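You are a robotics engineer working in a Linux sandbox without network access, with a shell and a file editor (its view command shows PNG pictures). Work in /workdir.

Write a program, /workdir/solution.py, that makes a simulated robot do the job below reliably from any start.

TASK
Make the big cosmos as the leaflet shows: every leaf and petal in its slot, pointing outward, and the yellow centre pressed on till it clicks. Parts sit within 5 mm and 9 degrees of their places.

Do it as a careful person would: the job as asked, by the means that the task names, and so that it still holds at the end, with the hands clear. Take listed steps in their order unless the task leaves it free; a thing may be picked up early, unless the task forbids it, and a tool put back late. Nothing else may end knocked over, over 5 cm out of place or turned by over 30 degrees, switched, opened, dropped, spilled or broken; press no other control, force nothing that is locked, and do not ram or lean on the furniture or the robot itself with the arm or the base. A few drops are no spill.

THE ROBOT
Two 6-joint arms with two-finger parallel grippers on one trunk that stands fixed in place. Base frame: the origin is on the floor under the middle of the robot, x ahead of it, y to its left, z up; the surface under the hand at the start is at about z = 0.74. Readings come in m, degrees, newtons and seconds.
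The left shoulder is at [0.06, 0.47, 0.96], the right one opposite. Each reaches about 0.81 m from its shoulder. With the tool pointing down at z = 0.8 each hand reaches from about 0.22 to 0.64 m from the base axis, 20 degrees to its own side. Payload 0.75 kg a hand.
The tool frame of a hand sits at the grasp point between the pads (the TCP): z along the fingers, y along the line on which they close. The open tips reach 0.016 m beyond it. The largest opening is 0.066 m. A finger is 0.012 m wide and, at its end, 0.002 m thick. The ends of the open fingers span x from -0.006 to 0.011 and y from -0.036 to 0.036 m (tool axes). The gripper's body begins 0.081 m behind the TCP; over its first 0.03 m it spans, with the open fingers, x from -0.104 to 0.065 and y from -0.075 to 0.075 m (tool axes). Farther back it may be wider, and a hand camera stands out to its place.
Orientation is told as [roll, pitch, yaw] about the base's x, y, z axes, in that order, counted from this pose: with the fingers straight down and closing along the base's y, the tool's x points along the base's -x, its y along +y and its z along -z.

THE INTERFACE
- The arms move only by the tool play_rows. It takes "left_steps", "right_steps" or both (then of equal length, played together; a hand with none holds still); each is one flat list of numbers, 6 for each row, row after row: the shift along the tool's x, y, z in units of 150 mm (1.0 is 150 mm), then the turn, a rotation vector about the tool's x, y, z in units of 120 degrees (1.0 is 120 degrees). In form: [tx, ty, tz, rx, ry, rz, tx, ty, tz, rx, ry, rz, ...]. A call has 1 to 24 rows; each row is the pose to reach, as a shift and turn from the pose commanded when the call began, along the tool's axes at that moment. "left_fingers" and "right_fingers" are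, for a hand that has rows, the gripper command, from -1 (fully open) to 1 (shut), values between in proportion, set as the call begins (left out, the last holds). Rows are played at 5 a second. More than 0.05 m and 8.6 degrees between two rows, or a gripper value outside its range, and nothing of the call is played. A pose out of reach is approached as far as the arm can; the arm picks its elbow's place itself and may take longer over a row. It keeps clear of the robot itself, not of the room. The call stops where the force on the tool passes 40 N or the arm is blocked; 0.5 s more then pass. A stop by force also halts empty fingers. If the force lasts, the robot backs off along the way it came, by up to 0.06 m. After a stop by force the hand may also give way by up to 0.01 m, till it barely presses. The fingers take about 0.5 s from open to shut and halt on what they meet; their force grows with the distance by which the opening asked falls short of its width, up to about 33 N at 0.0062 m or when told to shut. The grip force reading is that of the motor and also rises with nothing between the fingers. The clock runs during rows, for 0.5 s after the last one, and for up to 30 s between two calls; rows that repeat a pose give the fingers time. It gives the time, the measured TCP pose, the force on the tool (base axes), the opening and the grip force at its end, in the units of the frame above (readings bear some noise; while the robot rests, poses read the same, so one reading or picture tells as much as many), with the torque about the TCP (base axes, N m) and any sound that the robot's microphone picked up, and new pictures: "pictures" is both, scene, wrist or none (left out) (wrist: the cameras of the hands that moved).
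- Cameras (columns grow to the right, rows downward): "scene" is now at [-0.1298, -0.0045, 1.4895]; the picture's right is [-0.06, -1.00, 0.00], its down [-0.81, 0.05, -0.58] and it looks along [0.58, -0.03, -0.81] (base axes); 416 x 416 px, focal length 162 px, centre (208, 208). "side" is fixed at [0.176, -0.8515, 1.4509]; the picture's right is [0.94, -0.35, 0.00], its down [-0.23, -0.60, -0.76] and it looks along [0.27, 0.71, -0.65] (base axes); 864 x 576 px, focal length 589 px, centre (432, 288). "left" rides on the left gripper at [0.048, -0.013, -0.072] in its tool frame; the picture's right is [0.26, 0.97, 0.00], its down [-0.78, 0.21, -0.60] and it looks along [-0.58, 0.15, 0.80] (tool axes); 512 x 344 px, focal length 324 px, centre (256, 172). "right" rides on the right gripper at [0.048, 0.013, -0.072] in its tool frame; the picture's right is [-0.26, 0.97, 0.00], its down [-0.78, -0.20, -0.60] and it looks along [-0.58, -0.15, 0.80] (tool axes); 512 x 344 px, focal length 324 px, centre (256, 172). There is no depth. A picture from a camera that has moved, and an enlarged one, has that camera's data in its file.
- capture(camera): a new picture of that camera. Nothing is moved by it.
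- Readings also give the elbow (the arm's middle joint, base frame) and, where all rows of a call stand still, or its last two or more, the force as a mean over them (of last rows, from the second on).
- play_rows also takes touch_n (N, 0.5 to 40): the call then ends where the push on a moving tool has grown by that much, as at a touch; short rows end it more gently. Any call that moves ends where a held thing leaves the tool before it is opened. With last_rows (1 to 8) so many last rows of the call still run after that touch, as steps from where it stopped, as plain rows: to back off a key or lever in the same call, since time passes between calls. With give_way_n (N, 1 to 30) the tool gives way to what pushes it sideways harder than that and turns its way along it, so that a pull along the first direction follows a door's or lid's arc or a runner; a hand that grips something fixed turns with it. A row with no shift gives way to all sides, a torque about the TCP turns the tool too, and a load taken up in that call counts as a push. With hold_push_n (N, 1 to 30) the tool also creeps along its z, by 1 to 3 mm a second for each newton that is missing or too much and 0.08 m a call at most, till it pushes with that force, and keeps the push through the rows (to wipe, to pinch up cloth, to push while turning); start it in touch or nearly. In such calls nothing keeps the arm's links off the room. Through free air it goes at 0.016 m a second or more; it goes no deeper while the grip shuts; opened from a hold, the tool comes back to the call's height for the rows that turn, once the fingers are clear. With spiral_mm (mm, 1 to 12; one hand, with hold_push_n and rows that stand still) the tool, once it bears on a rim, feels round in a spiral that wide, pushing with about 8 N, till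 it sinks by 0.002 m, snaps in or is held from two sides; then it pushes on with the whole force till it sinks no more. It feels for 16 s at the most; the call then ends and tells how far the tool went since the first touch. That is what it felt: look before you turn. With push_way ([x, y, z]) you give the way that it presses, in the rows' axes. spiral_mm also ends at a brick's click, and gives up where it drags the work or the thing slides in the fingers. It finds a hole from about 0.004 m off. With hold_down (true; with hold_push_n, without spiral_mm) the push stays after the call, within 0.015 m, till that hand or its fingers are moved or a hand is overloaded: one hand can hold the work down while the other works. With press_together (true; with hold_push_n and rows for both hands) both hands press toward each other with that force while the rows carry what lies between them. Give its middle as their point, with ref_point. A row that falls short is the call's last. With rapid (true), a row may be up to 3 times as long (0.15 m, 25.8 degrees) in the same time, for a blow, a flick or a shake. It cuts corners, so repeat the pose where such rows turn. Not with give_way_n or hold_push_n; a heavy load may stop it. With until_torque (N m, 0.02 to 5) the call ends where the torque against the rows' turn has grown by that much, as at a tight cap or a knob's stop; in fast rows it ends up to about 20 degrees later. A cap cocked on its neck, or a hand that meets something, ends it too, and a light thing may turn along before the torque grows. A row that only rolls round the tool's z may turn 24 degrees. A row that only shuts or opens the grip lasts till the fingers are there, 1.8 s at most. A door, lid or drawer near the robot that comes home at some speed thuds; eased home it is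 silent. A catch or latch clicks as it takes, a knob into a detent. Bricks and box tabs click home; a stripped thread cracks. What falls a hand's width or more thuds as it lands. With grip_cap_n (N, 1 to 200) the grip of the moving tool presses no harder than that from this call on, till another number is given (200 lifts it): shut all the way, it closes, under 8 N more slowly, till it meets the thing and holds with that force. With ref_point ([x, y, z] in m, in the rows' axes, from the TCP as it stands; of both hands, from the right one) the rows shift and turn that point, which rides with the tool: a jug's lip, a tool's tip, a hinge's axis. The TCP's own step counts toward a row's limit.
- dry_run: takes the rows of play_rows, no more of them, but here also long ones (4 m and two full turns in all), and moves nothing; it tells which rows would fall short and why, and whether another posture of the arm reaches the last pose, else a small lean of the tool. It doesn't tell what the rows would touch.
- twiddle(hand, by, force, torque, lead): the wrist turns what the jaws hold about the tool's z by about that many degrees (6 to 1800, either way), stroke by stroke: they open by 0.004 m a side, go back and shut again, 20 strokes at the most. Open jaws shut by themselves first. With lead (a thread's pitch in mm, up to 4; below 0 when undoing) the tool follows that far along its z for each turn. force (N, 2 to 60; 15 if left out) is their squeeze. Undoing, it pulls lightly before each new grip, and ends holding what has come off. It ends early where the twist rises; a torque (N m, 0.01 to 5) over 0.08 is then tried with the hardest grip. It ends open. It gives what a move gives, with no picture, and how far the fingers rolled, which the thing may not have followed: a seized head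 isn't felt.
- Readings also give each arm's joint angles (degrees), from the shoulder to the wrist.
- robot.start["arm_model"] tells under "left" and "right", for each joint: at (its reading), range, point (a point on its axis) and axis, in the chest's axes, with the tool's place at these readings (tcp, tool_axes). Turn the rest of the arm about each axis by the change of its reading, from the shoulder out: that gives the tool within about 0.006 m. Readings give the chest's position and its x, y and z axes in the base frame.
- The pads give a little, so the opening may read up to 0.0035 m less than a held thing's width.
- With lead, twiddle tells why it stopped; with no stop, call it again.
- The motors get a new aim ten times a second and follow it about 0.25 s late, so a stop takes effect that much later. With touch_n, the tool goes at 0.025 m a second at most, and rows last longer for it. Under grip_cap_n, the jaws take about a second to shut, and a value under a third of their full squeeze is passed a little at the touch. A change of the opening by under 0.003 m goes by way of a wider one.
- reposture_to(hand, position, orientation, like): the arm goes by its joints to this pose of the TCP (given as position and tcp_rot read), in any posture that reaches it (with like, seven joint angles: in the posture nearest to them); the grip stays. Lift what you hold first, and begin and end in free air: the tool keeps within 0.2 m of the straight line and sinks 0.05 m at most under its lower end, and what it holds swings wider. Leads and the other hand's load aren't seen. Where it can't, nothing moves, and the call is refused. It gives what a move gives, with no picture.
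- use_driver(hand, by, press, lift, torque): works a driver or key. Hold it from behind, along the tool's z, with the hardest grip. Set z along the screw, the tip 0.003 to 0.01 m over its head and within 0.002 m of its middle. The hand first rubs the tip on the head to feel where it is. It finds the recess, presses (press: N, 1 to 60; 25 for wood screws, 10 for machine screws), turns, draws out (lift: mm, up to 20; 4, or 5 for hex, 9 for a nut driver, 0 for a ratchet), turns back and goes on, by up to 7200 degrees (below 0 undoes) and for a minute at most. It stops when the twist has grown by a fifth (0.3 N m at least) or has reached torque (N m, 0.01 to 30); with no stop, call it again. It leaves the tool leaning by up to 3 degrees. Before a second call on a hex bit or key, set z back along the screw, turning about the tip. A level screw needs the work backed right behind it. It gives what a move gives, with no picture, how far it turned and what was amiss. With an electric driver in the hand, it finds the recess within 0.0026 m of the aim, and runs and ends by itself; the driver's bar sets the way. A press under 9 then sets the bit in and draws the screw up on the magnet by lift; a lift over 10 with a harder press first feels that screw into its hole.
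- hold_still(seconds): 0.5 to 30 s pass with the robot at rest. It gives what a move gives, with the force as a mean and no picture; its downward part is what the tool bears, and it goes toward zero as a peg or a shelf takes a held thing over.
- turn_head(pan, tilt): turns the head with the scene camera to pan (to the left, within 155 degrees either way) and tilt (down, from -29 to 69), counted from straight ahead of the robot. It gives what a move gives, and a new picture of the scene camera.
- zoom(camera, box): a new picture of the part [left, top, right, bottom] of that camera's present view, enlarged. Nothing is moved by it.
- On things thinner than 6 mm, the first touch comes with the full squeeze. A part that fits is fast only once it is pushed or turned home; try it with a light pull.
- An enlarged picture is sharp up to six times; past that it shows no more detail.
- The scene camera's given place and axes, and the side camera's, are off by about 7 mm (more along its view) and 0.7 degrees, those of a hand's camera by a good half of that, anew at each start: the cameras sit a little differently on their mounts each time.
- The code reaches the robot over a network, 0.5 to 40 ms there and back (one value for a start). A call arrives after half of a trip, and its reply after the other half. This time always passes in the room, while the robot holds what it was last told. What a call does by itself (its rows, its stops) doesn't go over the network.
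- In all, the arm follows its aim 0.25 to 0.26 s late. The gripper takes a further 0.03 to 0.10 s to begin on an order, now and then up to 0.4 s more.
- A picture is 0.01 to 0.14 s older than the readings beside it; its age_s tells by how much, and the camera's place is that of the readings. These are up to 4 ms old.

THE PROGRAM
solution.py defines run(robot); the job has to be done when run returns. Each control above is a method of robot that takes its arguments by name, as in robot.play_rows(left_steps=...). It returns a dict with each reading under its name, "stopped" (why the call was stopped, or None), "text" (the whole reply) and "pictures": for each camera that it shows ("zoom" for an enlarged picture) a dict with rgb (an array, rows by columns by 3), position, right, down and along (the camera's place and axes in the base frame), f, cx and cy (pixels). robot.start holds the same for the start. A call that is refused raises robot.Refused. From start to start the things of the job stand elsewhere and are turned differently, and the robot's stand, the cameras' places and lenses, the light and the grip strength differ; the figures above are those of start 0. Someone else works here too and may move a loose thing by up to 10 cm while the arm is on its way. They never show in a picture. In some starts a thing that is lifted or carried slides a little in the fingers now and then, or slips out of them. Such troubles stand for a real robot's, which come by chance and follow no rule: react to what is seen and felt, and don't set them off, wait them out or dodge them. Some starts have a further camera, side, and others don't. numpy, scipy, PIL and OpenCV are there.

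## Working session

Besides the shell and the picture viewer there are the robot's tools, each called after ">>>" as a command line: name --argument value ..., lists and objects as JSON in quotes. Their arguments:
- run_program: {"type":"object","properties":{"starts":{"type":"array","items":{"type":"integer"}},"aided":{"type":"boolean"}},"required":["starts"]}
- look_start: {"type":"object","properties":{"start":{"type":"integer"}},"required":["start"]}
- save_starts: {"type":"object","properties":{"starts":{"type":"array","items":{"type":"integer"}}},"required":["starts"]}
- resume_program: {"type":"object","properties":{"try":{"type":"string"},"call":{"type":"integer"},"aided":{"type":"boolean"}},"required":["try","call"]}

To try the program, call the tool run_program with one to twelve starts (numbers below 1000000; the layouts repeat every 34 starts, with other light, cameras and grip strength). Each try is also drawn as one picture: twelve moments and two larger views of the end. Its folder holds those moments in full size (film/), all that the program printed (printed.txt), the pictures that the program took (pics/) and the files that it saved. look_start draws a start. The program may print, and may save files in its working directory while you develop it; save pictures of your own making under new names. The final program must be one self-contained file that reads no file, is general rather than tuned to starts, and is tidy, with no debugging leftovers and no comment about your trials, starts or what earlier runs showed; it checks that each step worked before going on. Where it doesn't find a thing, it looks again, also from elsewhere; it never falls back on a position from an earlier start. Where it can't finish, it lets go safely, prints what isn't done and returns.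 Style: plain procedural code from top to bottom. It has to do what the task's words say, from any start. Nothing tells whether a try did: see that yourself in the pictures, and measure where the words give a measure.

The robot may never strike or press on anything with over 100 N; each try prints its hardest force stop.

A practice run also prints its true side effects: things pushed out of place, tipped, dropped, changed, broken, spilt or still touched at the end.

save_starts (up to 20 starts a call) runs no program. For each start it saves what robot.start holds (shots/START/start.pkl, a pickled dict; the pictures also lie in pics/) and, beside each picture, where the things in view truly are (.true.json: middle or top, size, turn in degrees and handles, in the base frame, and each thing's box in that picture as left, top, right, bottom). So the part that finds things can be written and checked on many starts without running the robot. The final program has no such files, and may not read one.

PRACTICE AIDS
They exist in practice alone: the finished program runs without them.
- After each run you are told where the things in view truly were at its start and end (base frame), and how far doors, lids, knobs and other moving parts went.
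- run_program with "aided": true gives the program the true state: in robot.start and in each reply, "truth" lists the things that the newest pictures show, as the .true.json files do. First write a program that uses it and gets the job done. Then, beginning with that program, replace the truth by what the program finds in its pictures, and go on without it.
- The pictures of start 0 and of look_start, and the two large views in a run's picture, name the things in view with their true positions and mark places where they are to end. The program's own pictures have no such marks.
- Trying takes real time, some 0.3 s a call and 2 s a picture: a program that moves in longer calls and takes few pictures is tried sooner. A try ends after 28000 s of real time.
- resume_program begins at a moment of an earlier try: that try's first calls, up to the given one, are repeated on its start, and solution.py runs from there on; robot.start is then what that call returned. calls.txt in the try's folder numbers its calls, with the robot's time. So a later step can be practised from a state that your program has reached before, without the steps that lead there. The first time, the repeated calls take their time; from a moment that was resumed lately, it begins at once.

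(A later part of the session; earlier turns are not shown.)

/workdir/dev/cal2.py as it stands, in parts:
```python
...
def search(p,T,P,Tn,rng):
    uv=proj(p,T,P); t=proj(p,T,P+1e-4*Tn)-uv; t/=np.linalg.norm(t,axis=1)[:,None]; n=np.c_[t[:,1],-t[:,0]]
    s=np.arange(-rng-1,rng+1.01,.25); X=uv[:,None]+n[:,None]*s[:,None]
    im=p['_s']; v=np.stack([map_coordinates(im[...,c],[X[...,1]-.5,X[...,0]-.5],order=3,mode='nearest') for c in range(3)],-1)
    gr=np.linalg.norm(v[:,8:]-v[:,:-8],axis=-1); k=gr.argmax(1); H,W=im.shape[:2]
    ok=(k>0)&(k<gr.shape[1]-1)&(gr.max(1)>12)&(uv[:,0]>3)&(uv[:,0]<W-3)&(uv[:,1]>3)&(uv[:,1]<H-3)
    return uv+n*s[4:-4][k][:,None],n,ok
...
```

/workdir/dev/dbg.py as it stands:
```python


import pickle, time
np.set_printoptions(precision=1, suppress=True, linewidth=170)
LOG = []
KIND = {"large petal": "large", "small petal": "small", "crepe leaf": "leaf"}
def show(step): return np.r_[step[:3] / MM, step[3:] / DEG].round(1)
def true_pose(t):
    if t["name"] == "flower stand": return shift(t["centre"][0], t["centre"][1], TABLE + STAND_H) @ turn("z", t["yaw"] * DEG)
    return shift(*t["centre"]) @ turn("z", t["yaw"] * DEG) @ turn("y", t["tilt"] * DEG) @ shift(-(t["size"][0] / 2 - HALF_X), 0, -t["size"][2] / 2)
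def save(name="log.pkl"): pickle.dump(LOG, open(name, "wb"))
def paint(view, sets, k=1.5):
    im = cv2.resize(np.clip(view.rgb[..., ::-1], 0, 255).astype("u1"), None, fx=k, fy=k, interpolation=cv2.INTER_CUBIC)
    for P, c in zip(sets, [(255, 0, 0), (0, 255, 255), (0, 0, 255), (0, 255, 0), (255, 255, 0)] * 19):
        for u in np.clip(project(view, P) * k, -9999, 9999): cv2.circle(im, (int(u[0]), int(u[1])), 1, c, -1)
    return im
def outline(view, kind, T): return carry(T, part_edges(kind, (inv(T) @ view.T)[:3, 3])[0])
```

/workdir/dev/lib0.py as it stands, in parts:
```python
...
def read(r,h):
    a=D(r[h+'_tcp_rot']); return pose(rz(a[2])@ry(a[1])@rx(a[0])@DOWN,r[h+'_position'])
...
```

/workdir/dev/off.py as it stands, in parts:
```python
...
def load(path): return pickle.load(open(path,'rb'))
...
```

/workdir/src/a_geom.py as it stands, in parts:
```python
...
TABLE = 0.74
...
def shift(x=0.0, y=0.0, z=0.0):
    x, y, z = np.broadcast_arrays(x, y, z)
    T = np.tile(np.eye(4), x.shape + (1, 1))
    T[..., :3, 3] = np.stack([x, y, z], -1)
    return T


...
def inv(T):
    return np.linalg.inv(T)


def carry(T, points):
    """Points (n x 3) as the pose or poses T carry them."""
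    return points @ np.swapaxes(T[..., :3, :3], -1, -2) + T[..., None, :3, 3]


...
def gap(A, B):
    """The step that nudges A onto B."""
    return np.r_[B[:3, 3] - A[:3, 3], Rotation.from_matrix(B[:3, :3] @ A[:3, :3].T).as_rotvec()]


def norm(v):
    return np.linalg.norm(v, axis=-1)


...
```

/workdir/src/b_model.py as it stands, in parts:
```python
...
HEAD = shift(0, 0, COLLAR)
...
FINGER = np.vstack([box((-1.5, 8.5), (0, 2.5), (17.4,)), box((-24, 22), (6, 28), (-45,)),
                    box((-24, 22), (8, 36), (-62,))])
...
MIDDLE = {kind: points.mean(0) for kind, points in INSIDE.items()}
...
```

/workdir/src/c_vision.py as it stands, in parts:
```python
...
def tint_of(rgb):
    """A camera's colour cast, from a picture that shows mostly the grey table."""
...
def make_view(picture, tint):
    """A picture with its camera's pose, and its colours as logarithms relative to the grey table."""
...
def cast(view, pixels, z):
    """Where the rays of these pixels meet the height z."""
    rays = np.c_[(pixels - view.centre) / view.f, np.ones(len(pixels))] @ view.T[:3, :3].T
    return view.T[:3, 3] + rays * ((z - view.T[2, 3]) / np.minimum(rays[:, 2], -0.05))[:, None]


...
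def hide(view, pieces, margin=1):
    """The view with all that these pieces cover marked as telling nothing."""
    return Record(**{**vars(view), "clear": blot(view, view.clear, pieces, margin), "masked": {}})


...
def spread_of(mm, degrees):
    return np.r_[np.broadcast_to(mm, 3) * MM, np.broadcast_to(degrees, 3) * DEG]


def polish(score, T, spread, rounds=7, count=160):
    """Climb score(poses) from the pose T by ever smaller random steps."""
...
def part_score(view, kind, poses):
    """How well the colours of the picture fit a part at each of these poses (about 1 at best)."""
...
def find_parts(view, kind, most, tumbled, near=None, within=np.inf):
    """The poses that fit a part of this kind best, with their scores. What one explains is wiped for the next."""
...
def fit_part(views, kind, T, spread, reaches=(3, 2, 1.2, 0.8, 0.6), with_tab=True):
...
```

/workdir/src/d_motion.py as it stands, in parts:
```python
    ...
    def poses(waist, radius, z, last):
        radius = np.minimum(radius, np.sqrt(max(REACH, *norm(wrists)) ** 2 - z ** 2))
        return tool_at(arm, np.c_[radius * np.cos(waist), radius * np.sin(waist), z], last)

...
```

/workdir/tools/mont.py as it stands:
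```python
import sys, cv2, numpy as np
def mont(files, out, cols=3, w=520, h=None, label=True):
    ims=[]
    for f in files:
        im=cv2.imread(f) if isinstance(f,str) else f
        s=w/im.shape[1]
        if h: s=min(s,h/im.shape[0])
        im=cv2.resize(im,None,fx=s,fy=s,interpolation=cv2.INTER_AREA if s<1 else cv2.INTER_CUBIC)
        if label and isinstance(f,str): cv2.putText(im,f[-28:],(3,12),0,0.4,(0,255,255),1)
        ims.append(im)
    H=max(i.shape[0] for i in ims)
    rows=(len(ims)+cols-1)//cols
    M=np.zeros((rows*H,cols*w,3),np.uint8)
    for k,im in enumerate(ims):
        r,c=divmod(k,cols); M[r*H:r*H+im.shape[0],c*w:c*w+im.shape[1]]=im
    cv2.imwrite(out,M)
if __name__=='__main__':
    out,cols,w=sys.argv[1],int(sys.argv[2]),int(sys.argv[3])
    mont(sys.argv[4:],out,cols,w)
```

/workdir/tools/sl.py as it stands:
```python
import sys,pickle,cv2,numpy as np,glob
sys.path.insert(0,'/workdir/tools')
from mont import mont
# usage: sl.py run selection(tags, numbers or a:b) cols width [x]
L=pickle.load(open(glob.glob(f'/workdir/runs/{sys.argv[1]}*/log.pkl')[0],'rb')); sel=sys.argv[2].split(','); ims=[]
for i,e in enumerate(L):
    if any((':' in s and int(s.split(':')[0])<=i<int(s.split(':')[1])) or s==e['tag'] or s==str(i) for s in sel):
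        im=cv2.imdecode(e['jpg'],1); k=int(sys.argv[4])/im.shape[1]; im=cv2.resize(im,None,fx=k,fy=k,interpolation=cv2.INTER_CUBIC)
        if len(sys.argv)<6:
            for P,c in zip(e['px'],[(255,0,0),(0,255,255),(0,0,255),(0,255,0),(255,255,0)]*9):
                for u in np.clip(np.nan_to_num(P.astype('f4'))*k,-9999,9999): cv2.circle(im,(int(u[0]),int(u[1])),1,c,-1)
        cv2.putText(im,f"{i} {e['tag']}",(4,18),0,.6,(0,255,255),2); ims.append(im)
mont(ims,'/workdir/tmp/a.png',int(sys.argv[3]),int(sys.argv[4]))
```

View /workdir/tmp/b.png

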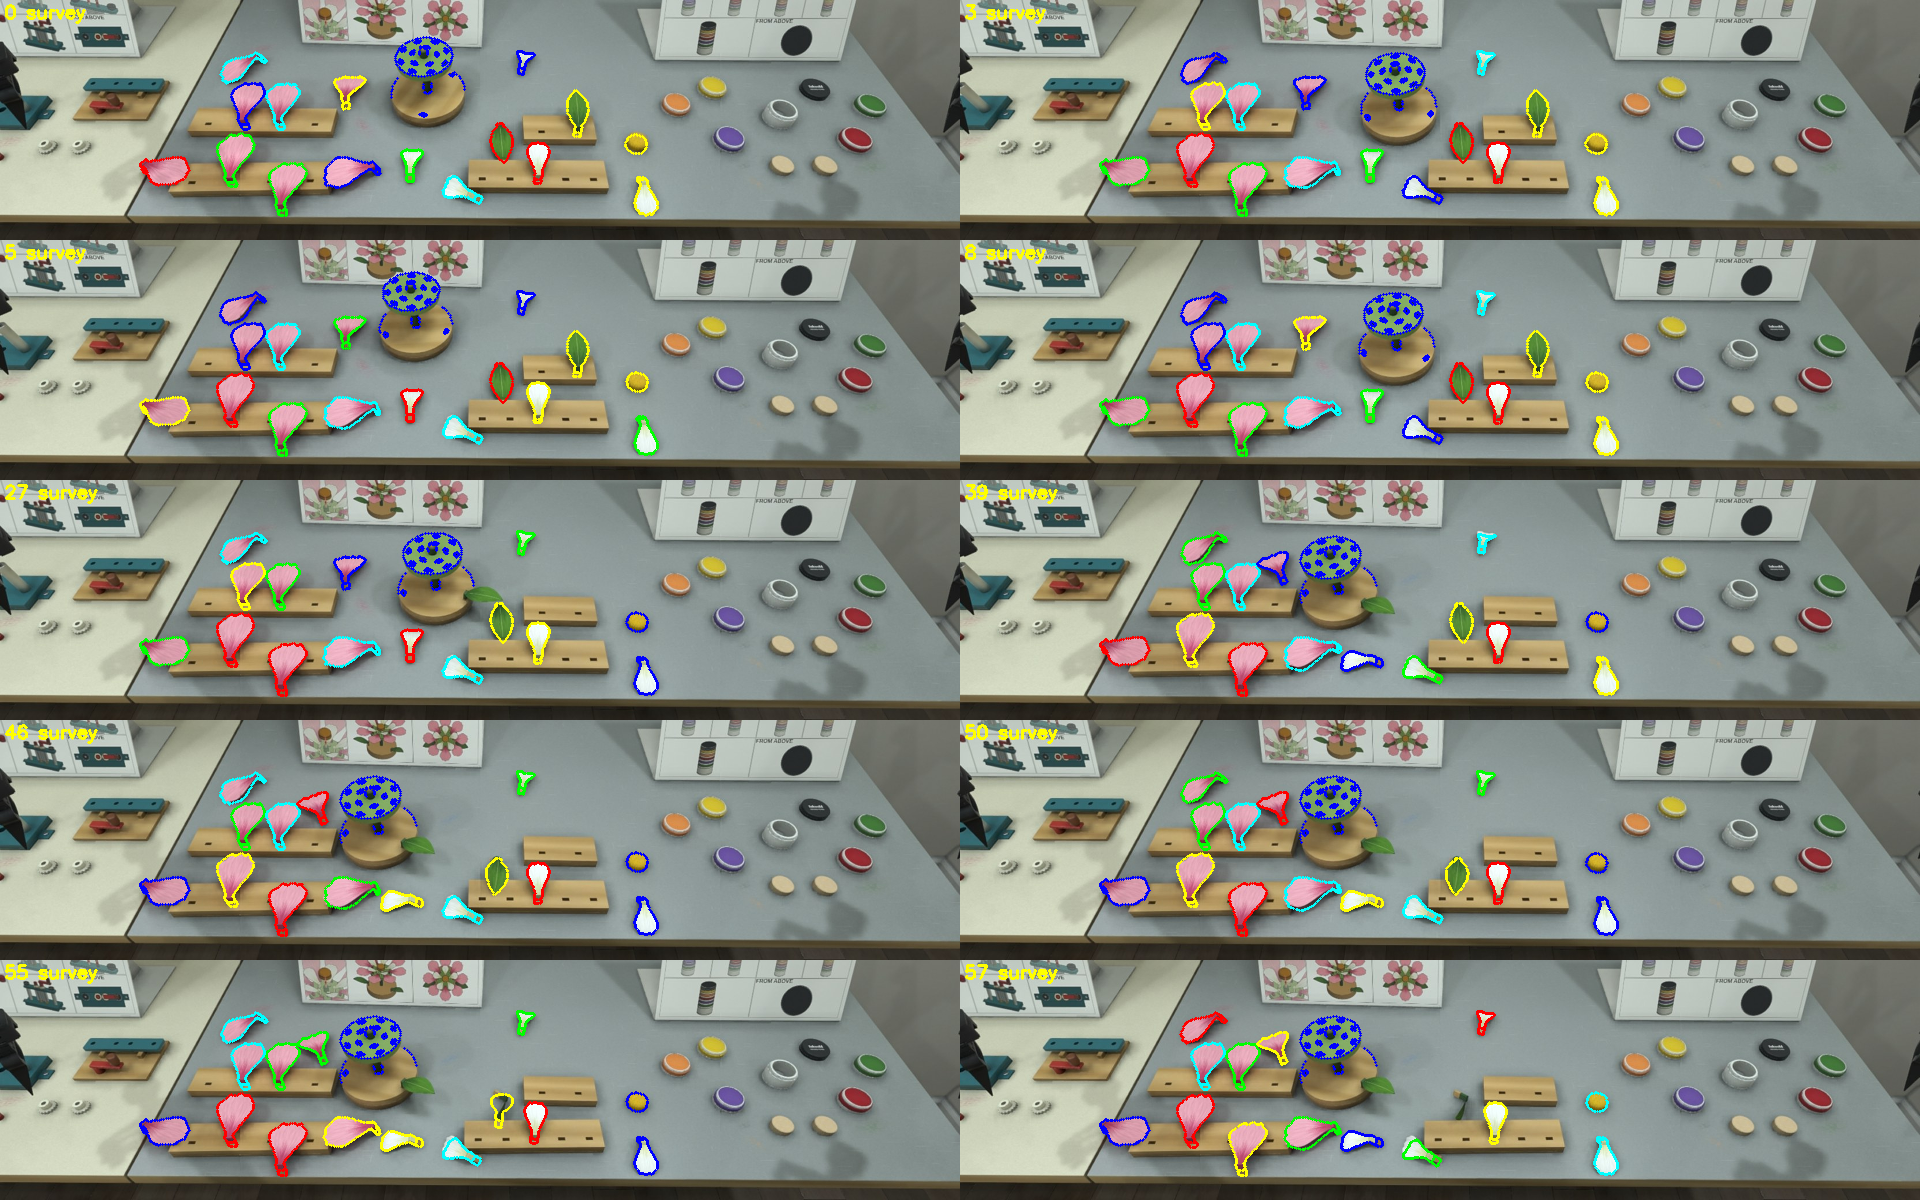

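View /workdir/tmp/a.png

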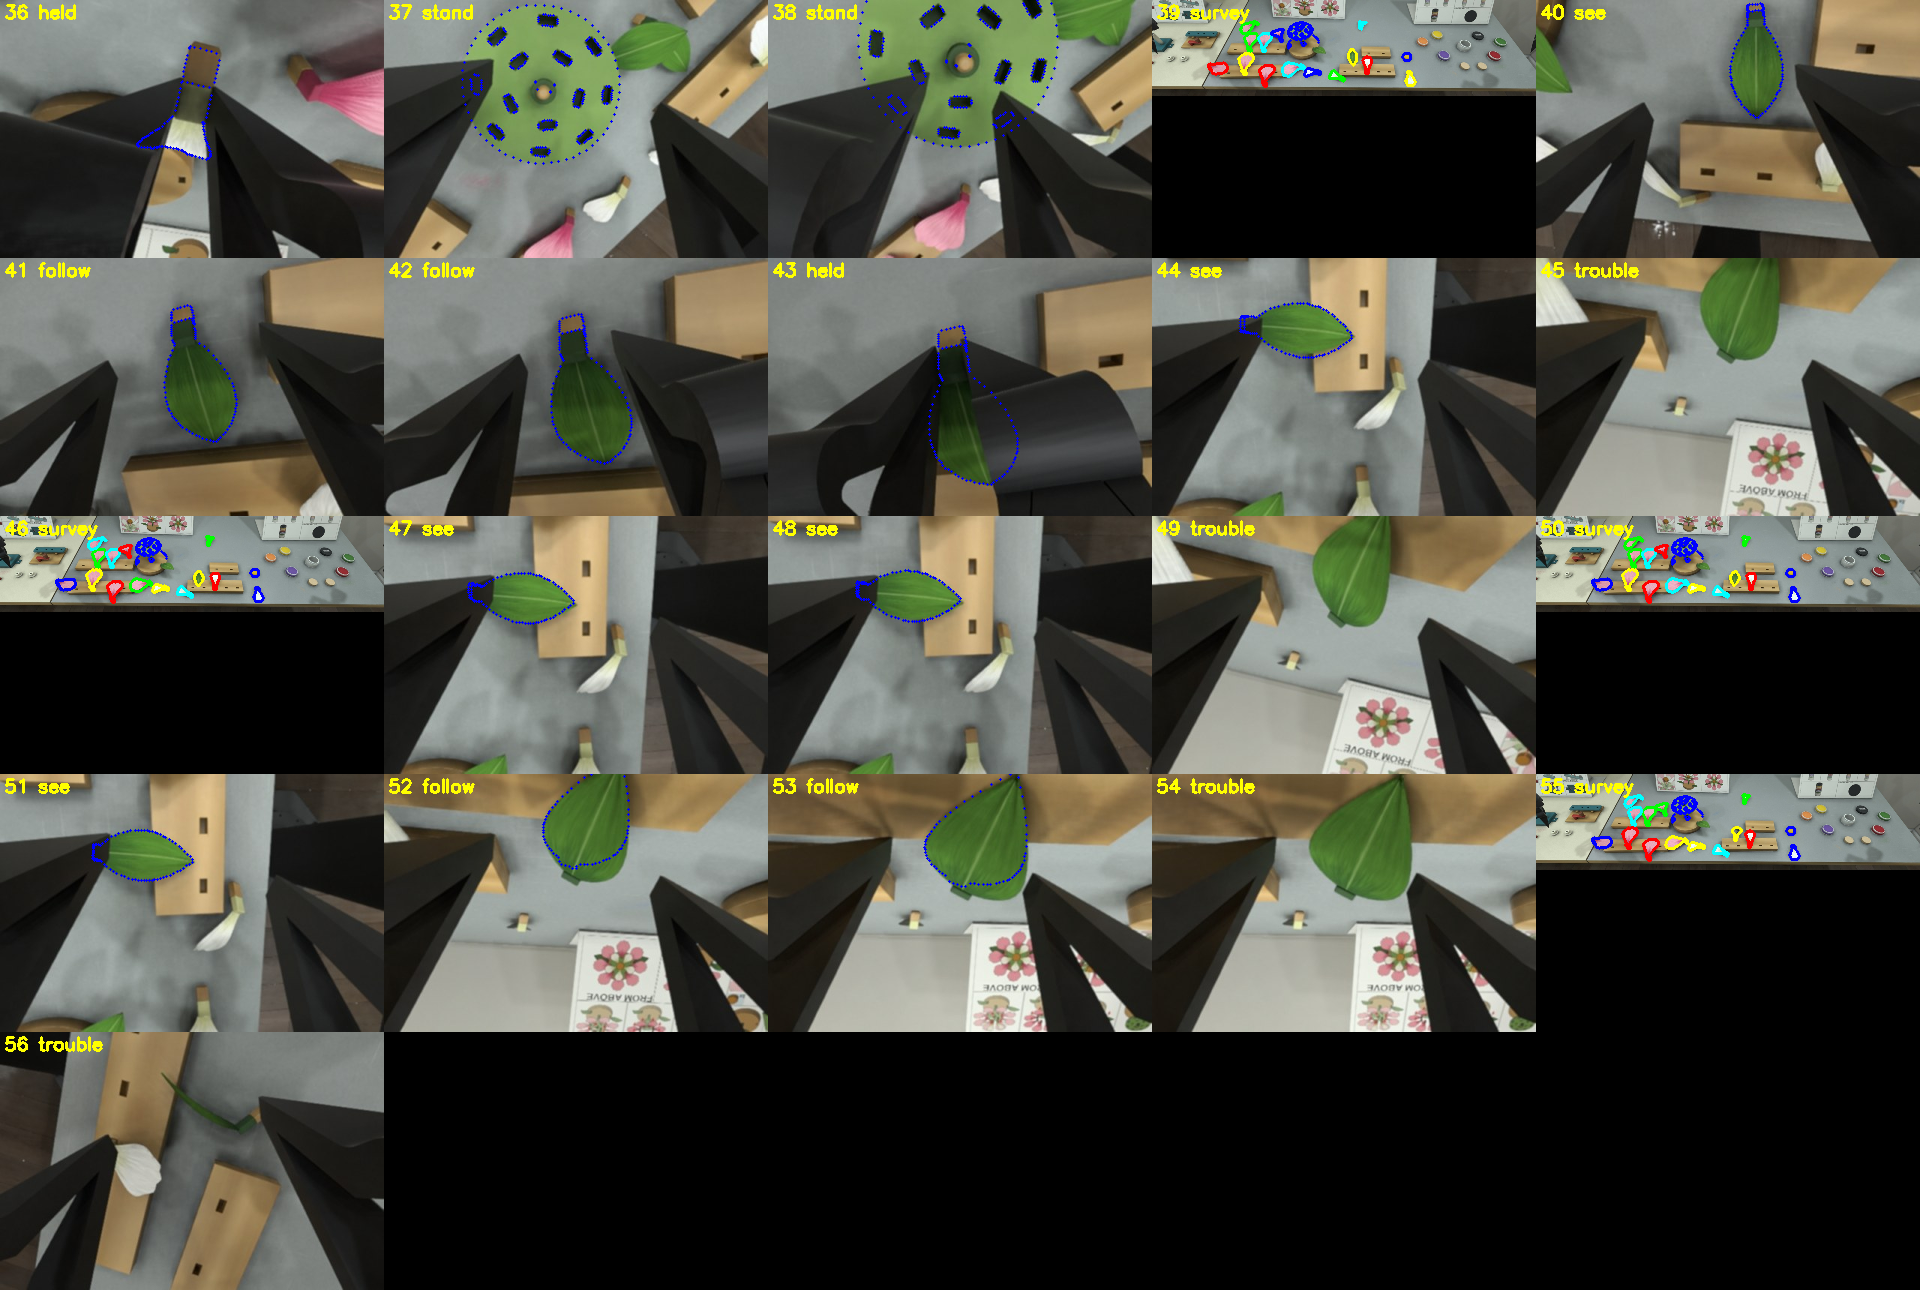

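```bash
cd /workdir; grep -B1 -A1 '!!' runs/022_start1/dev.txt | cut -c1-420 | tail -4;  grep -B1 -A3 '!! the large' runs/022_start2/dev.txt | cut -c1-420; echo; cut -c1-400 runs/022_start3/dev.txt | sed -n '3,12p'; grep -B6 -A1 '!! the large' runs/022_start3/dev.txt | cut -c1-500; python tools/sl.py 022_start1 170:175 5 384; cp tmp/a.png tmp/b.png; python tools/sl.py 022_start2 148:153 5 384; cp tmp/a.png tmp/c.png; python tools/sl.py 022_start3 109:124 5 384; python -c "
import cv2,numpy as np
cv2.imwrite('tmp/a.png',np.vstack([cv2.imread('tmp/'+k+'.png') for k in 'bca']))"
```

```text
--
[1178s/761] TAKE left large [297. 364.] tilt1 grip 14[-2.5  0.  20. ] askew0 cost1.42 w0.310 see #170 [0.94] [ 4. -4.  3. -1.  3.  0.] fol #171 0.9 [-1.  1. -2.  0.  1.  0.] fol #172 0.87 [ 0. -0.  0.  0.  0.  0.] at [-0.1 -0.3  0.4] shut16.2 held #173 0.58 5[-1.9  2.4 26.9] d [ 3.1 -3.4  8.2  9.6]  
  !! the large part is not in the hand as it should be [0.94] {'stand': 0.96, 'part': 0.44, 'track': 1.91} #174
[1224s/783] SURVEY #175 stand [390. 101.] 107 la0.99 sm1.01 sm0.95 sm0.93 sm0.91 sm0.85 ce0.86
[945s/606] TAKE left large [331. 362.] tilt4 grip -0[-2.5  0.  20. ] askew0 cost1.32 w0.311 see #148 [0.97] [-2. -4.  1.  1. -2.  0.] fol #149 0.92 [-2.  2. -1. -2.  1. -0.] fol #150 0.98 [ 0.  0.  0. -0.  0. -0.] at [-0.2 -0.6 -0.2] shut12.6 held #151 0.61 -6[ 0.4  0.7 20. ] d [ 4.9 -1.1 -0.4  6.2]  
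  !! the large part is not in the hand as it should be [0.97] {'stand': 0.97, 'part': 0.61, 'track': 1.7} #152
[989s/631] SURVEY #153 stand [478. 142.] -150 la0.94 sm0.98 sm0.95 sm0.95 sm0.90 sm0.79 ce0.80
[989s/631] TAKE left large [324. 360.] tilt23 grip -14[-2.4  0.  20. ] askew0 cost0.39 w0.334 see #154 [1.0] [ 2. -0. -6. -2. -1.  1.] fol #155 0.96 [-0.  1. -0.  0.  0. -0.] fol #156 0.97 [-0.  0. -0. -0. -0.  0.] at [-0.3 -0.  -0. ] shut10.7 held #157 1.0 -15[-1.2  0.1 18.8] d [ 1.1 -0.  -1.6  1.4]  
[1012s/659] INSERT large 7 w0.553 held #158 0.94  d [-0.3  0.1  0.3 -0.2]  stand #159 0.96 tr1.47 [ 0.2  0.2 -0.4  0.1] tw[ 1.4  0.4 -1.5] held #160 0.72  d [ 1.2 -0.1  0.5  5.2]  stand #162 0.96  [-0.2 -0.4 -0.1 -0. ]  

[51s/8] TAKE right leaf [ 427. -234.] tilt2 grip 12f[33.  0. 37.] askew0 cost-0.00 w0.504 stand #1 0.96 tr2.20 [-20.1   6.8   1.3   0.1] tw[3.  1.1 2.8] see #2 [0.86] [ 6. -2. -6.  4. 13. -0.] fol #3 0.63 [-4. -0. -3. -4. -8. -1.] fol #4 0.7 [ 6. -4.  4. -0. -4.  2.] at [0.3 0.9 0.2] shut38.8 held #5 0.85 13f[33.4 -0.  35.8] d [ 0.1 -0.7 -0.4  1. ]  
[82s/52] INSERT leaf 0 w0.535 held #6 0.82  d [ 0.   0.1 -0.1 -0. ]  stand #7 0.95 tr2.01 [ 1.5 -1.8 -1.1  0.2] tw[3.3 0.9 2.8] held #8 0.85  d [-0.1 -0.1  0.1 -0. ]  stand #10 0.95  [-1.5  0.8 -0.2 -0. ]  held #11 0.82  d [0. 0. 0. 0.]  stand #12 0.79  [-0.1  0.6 -0.1  0.1]  
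    PUSH from [1.  0.7 9.8] T[-0.   1.6 11.   0.   0.  -0. ] sunk [-0.   0.9 -0.9] 2x held #13 0.88  d [-2.   0.  -1.  -2.2]  held #14 0.9  d [-0.6  0.  -0.3 -0.7]  => False [-4.5  1.4  0.6] T[-5.4  2.2  1.3  0.   2.  -0. ] held #15 0.85  d [-0.4  0.1 -0.3 -0.5]  stand #17 0.95  [ 0.6 -0.5  0.5  0. ]  held #18 0.88  d [-0.  0.  0. -0.]  stand #19 0.93  [-0.   0.7 -0.5  0.1]  
    PUSH from [0.7 0.2 9.9] T[-0.   1.6 10.   0.   0.  -0. ] sunk [-1.7  0.1  0.6] 7x held #20 0.88  d [-0.  0. -0. -0.]  held #21 0.9  d [-2.8  0.2 -1.8 -3.2]  => False [-3.8  1.2  0.6] T[-5.3  1.9  1.7 -0.   4.   1. ] held #22 0.9  d [-0.5 -0.  -0.3 -0.6]  stand #24 0.96  [ 0.5 -0.4  0.6 -0. ]  held #25 0.9  d [0.  0.1 0.1 0. ]  stand #26 0.96  [-0.1  0.2 -0.2  0. ]  
    PUSH from [-0.7  0.6 10.6] T[-1.   0.7 11.   0.   0.   1. ] sunk [ 0.2  0.9 -0.6] 5x held #27 0.9  d [ 0.1 -0.  -0.   0.1]  held #28 0.9  d [-0.  0. -0. -0.]  => False [ 0.1  0.7 -0.9] T[-1.4  0.7  0.7 -0.   1.   1. ] held #29 0.9  d [-0.1  0.   0.  -0.1]  stand #31 0.96  [ 0.2 -0.6  0.  -0. ]  held #32 0.9  d [-0. -0.  0. -0.]  stand #33 0.96  [-0.1  0.7 -0.3  0.1]  
    PUSH from [ 0.4  0.7 10.9] T[-1.   1.3 11.   0.   0.  -0. ] sunk [-1.7  0.9 -0.7] 5x held #34 0.9  d [-1.7  0.  -1.2 -2. ]  held #35 0.9  d [-1.9  0.1 -1.4 -2.3]  => False [-5.3  1.6  0.6] T[-6.6  2.5  1.7 -0.   4.   1. ] held #36 0.9  d [-0.4 -0.  -0.2 -0.5]  stand #38 0.93  [ 0.3 -0.9  0.5 -0.2]  held #39 0.9  d [-0.  0.  0.  0.]  stand #40 0.91  [-0.   0.6 -0.   0. ]  
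    PUSH from [-0.7  0.1 10.5] T[-2.4  1.  11.7  0.   1.  -0. ] sunk [-0.4  1.4  0.3] 4x held #41 0.9  d [-0.2  0.1 -0.2 -0.2]  held #42 0.88  d [-1.3  0.1 -1.1 -1.7]  => False [-2.1  1.5  0.3] T[-3.6  1.3  2.  -0.   3.   1. ] held #43 0.88  d [-0.4  0.  -0.3 -0.5]  stand #45 0.9  [ 0.7 -0.5  0.3 -0.1]  held #46 0.88  d [0. 0. 0. 0.]  stand #47 0.95  [-0.5  0.4 -0.5  0.2]  
    PUSH from [ 0.   0.8 10.6] T[-1.   1.3 11.   0.   0.  -0. ] sunk [ 0.1 -1.5 -0.5] 7x held #48 0.88  d [ 0. -0.  0.  0.]  held #49 0.88  d [-0.   0.  -0.1 -0. ]  held #50 0.88  d [-0.5  0.  -0.5 -0.6]  => True [  0.4  -0.  -13.4] T[ -0.2   0.  -12.3  -0.    1.    1. ] stand #51 0.92  [-0.  -0.8  0.4 -0. ]  SEAT #52 0.92 [-0.2  0.1  0.9 -0.3  3.5 -0.4]
[201s/122] TAKE right leaf [ 564. -395.] tilt35 grip -34[-1.5  0.  20. ] askew0 cost1.13 w0.510 see #53 [0.95] [ 2. -2. -3. -1.  1. -1.] fol #54 0.92 [ 4.  1.  3. -1. -0. -0.] fol #55 0.93 [ 0.  0. -0. -0.  0.  0.] at [0.8 0.7 0.3] shut10.7 held #56 1.0 -34[-1.3  0.1 19.9] d [-0.4  0.5  0.1  0. ]  
[221s/141] SET DOWN [325.  75. 741.] 90
[569s/366] INSERT large 1 w0.543 held #103 0.94  d [ 0.6 -0.2 -1.1  0.8]  stand #104 0.76 tr2.00 [-2.  -3.1  2.3 -0.1] tw[0.3 0.4 0.3] held #105 0.76  d [-0.5  0.2  0.8 -0.9]  stand #107 0.86  [-1.   1.   1.5  0.3]  
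    PUSH from [ 1.3 -0.5  7. ] T[-0.4 -0.9 14.   0.   2.  -1. ] sunk [-0.1  1.  -1.7] 2x held #108 0.76  d [ 0.1 -0.  -0.2  0.8]  => True [ -0.9  -0.3 -13.4] T[-3.  -1.5 -7.8 -0.   1.   0. ] stand #109 0.81  [ 0.3 -0.9 -0.1 -0. ]  SEAT #110 0.64 [ 1.3  0.6 -1.   2.2 -0.4  0.7]
[605s/385] TAKE left large [544. 152.] tilt13 grip -24[-2.  0. 20.] askew16 cost0.74 w0.590 see #111 [0.68] [ 5. -2.  3. -2. 11.  0.] fol #112 0.84 [  3.   0.  -4.  -2. -12.  -0.] fol #113 0.87 [-11.   7.  -8.   1.   1.   0.] at [-0.1 -0.  -1.2] shut13.5 held #114 0.45 -20[-6.3 -2.1 22.9] d [-4.   1.9  3.3 -2.9]  
[633s/408] INSERT large 7 w0.523 held #115 0.49  d [ 1.3 -0.6 -2.1  2.1]  stand #116 0.86 tr1.83 [-0.5 -0.8 -0.1 -0.3] tw[0.7 0.2 0.1] held #117 0.51  d [-0.7  0.1 -1.3 -5.1]  stand #119 0.74  [ 0.2  2.4 -0.3 -0.2]  
    PUSH from [ 0.3 -1.7 10.7] T[-11.3  -5.4  23.7   0.8   8.  -11. ] sunk [-0.5  0.9 -5.2] 3x held #120 0.62  d [ 1.  -2.   0.1  9.5]  => True [  3.6  -4.8 -11.3] T[-7.7 -7.3  3.2  0.7 16.  -5. ] 
      [[ ['heard: thud'] aim [-55.4  36.2  69.6  17.5  65.4 -65.3] lag [ 0.  -0.5  0.3  0.5 -1.  -0.4] sag [-0.  -0.5  0.   0.5 -0.7 -0.3] ]] stand #121 0.73  [ 0.5 -0.8  0.1  0.1]  SEAT #122 0.18 [ 998.5  999.  1001.1   55.4   56.    57.6]
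  !! the large part does not sit well [0.68] {'stand': 0.73, 'part': 0.18, 'track': 1.83} #123
[705s/439] SURVEY #124 stand [391.  62.] 47 la0.99 la0.98 la0.97 la0.96 la0.95 la0.87 sm0.97 sm0.96 sm0.89 sm0.89 sm0.79 ce0.86
```

View /workdir/tmp/a.png

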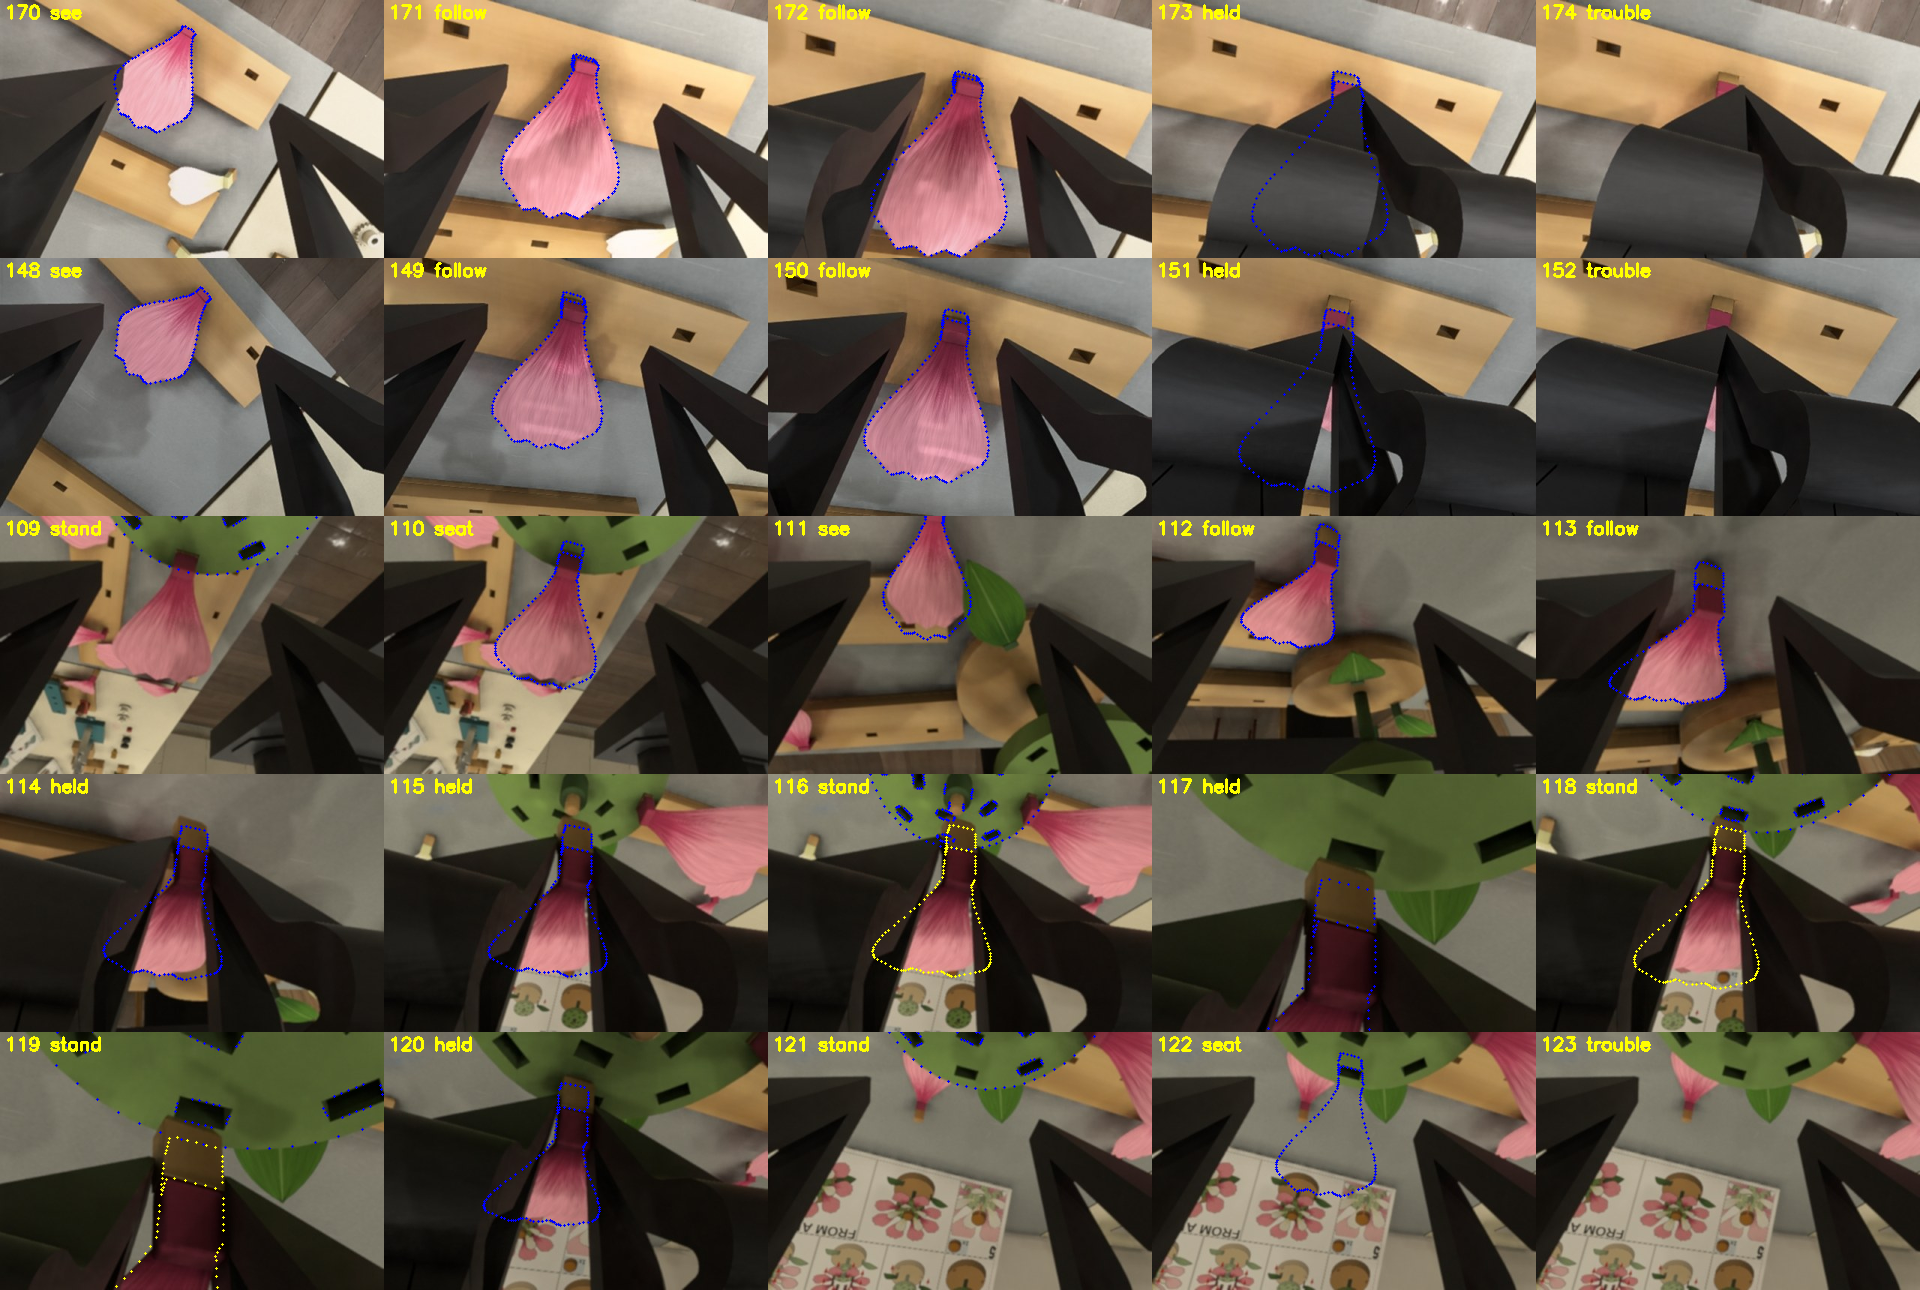

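```bash
cd /workdir; cat >> dev/off.py <<'EOF'
def log_of(run): return pickle.load(open(glob.glob(f'/workdir/runs/{run}*/log.pkl')[0],'rb'))
def rebuilt(L,i,opening=None):
    e=L[i]; rgb=cv2.imdecode(e['jpg'],1)[...,::-1]
    tint=e.get('tint')
    if tint is None:
        mount=inv(e['tool'])@e['T']; same=[h['tint'] for h in L if 'tint' in h and h['tool'] is not None and norm((inv(h['tool'])@h['T']-mount)[:3,3])<1e-4]
        tint=same[0] if same else tint_of(rgb)
    T=e['T']; v=make_view(dict(rgb=rgb,right=T[:3,0],down=T[:3,1],along=T[:3,2],position=T[:3,3],f=e['f'],cx=e['centre'][0],cy=e['centre'][1]),tint)
    v.rgb=rgb.astype('f4'); v.tool=e['tool']
    if v.tool is None: return v
    o=opening or e.get('opening',.066)
    return hide(v,[carry(v.tool,(FINGER+[0,o/2,0])*[1,s,1]) for s in (1,-1)],int(v.f/130))
EOF
cat > dev/t_follow.py <<'EOF'
exec(open('/workdir/dev/off.py').read())
import re,os
cache='/workdir/tmp/follow_cases.pkl'
if not os.path.exists(cache):
    C=[]
    for s in (0,1,2,3,5,6):
        L=log_of(f'022_start{s}')
        for line in re.split(r'\n(?=\[\d+s/)',open(f'/workdir/runs/022_start{s}/dev.txt').read()):
            m=re.search(r'TAKE \w+ (\w+) .*see #(\d+)',line)
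            if not m or ('fol' not in line and 'lost' not in line): continue
            kind,i=m[1],int(m[2]); v=rebuilt(L,i)
            near=cast(v,L[i]['px'][0].astype(float).mean(0)[None],TABLE+.03)[0]
            f=find_parts(v,kind,1,False,near,.04)
            if f: C.append((s,i,kind,f[0][0]))
    pickle.dump(C,open(cache,'wb'))
C=load(cache)
def old(view,earlier,kind,T,mm=6,degrees=3):
    pivot=shift(*MIDDLE[kind])
    near = polish(lambda poses: part_score(view, kind, poses @ inv(pivot)), T @ pivot, spread_of(mm, degrees / 2), 8, 250)
    return max((fit_part([view], kind, start, spread_of(mm, degrees), (4, 3, 2, 1.2, 0.8, 0.6), T[2, 2] < 0.985) for start in (T, near[0] @ inv(pivot))), key=lambda t: t[1])
def new(view,earlier,kind,T,mm=6,degrees=3):
    pivot=shift(*MIDDLE[kind])
    def score(poses): return part_score(view,kind,poses@inv(pivot))+.5*part_score(earlier,kind,poses@inv(pivot))
    starts=[T]+[polish(score,T@pivot,spread_of(mm,k*degrees),10,250)[0]@inv(pivot) for k in (.5,2,3)]
    fits=[fit_part([view], kind, start, spread_of(mm, degrees), (4, 3, 2, 1.2, 0.8, 0.6), T[2, 2] < 0.985) for start in starts]
    return max(fits,key=lambda t:t[1]+score(t[0][None]@pivot)[0]*.5)
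ims=[];S=None;tt=0
for s,i,kind,T in C:
    if S!=s: S=s;L=log_of(f'022_start{s}')
    e,v=rebuilt(L,i),rebuilt(L,i+1)
    a=old(v,e,kind,T); t=time.time(); b=new(v,e,kind,T); tt+=time.time()-t
    d=show(gap(a[0]@HEAD,b[0]@HEAD))
    if abs(d).max()>2.5 or b[1]<.8:
        print(s,i,kind,round(a[1],2),round(b[1],2),d,'from see',show(gap(T@HEAD,b[0]@HEAD)))
        ims.append(paint(v,[outline(v,kind,a[0]),outline(v,kind,b[0])],1))
print(len(C),tt/len(C)); mont(ims[:15],'/workdir/tmp/a.png',5,384)
EOF
python dev/t_follow.py
```

```text
0 4 leaf 0.64 0.89 [ 6.2 -0.6  6.4  5.1  0.2 -1.3] from see [-1.8 -2.8 -2.9 -0.5  0.2 -0.3]
0 20 leaf 0.92 0.76 [ 1.9  0.2  0.2 -2.9  3.8 -1.7] from see [-3.7 -2.9 -0.2  3.6  7.9 -3.9]
0 58 large 0.35 0.77 [  1.    0.6  -2.7  -3.7 -10.7  -5.1] from see [ -1.2   2.3 -12.5  -7.5 -14.6  -1.1]
0 131 large 0.36 0.75 [ -2.1   1.9 -14.7  -3.  -15.   -1.7] from see [ -1.9   2.8 -18.   -1.6 -20.4  -1.6]
1 6 leaf 0.57 0.82 [-1.7 -2.2 -0.  -4.3  1.9 -0.4] from see [ -2.4  10.4 -22.2 -17.1   4.4  -1.3]
1 74 large 0.79 0.77 [-0.1 -0.1  0.3 -0.   0.3  0.1] from see [-4.8  5.5 -4.1 -3.2  1.7 -0.5]
1 86 large 0.78 0.79 [-0.1 -0.  -0.5  0.3  0.1 -0. ] from see [-1.4 -3.1 -9.5  5.3  2.  -0.3]
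1 158 large 0.65 0.92 [-0.2 -1.   4.9 -1.6  4.8  0.6] from see [-1.9  2.7  1.5 -6.9 20.2  1.9]
3 111 large 0.79 0.75 [-0.3 -0.2 -0.4  0.   0.2 -0.2] from see [ 6.6  0.8  5.4 -5.6  4.6  2.7]
3 125 large 0.77 0.78 [-0.   0.  -0.1 -0.1 -0.1 -0. ] from see [ -0.9   0.9 -15.3   3.5  -8.1   0.4]
5 44 leaf 0.38 0.36 [-8.7 -1.9  9.1  2.7 -3.9 -2.8] from see [-3.2  4.6  5.7  5.2 -7.4 -3.1]
5 48 leaf 0.33 0.36 [-2.9  0.2  1.8 11.7 -3.1 -3.2] from see [ 1.   6.1 -5.6 12.2 -4.7 -3.5]
6 44 leaf 0.74 0.52 [-1.3 -2.3  0.6  4.4 -3.2  2.5] from see [ 22.2   5.6 -10.9  -3.6  -3.7 -13.9]
6 48 leaf 0.62 0.84 [ 5.7  4.4 -9.1 -5.8 -5.5 -6.5] from see [ 24.2   6.5 -13.2  -8.6  -3.3 -16. ]
6 68 large 0.72 0.75 [-0.   0.1 -0.5 -0.1 -0.4 -0.1] from see [ 0.7 -1.5 -7.1 -1.1 -9.9 -2.8]
6 79 large 0.78 0.79 [-0.  0.  0. -0.  0. -0.] from see [  0.6   0.6 -19.7   0.1 -11.5  -0.2]
76 0.7801877824883712
```

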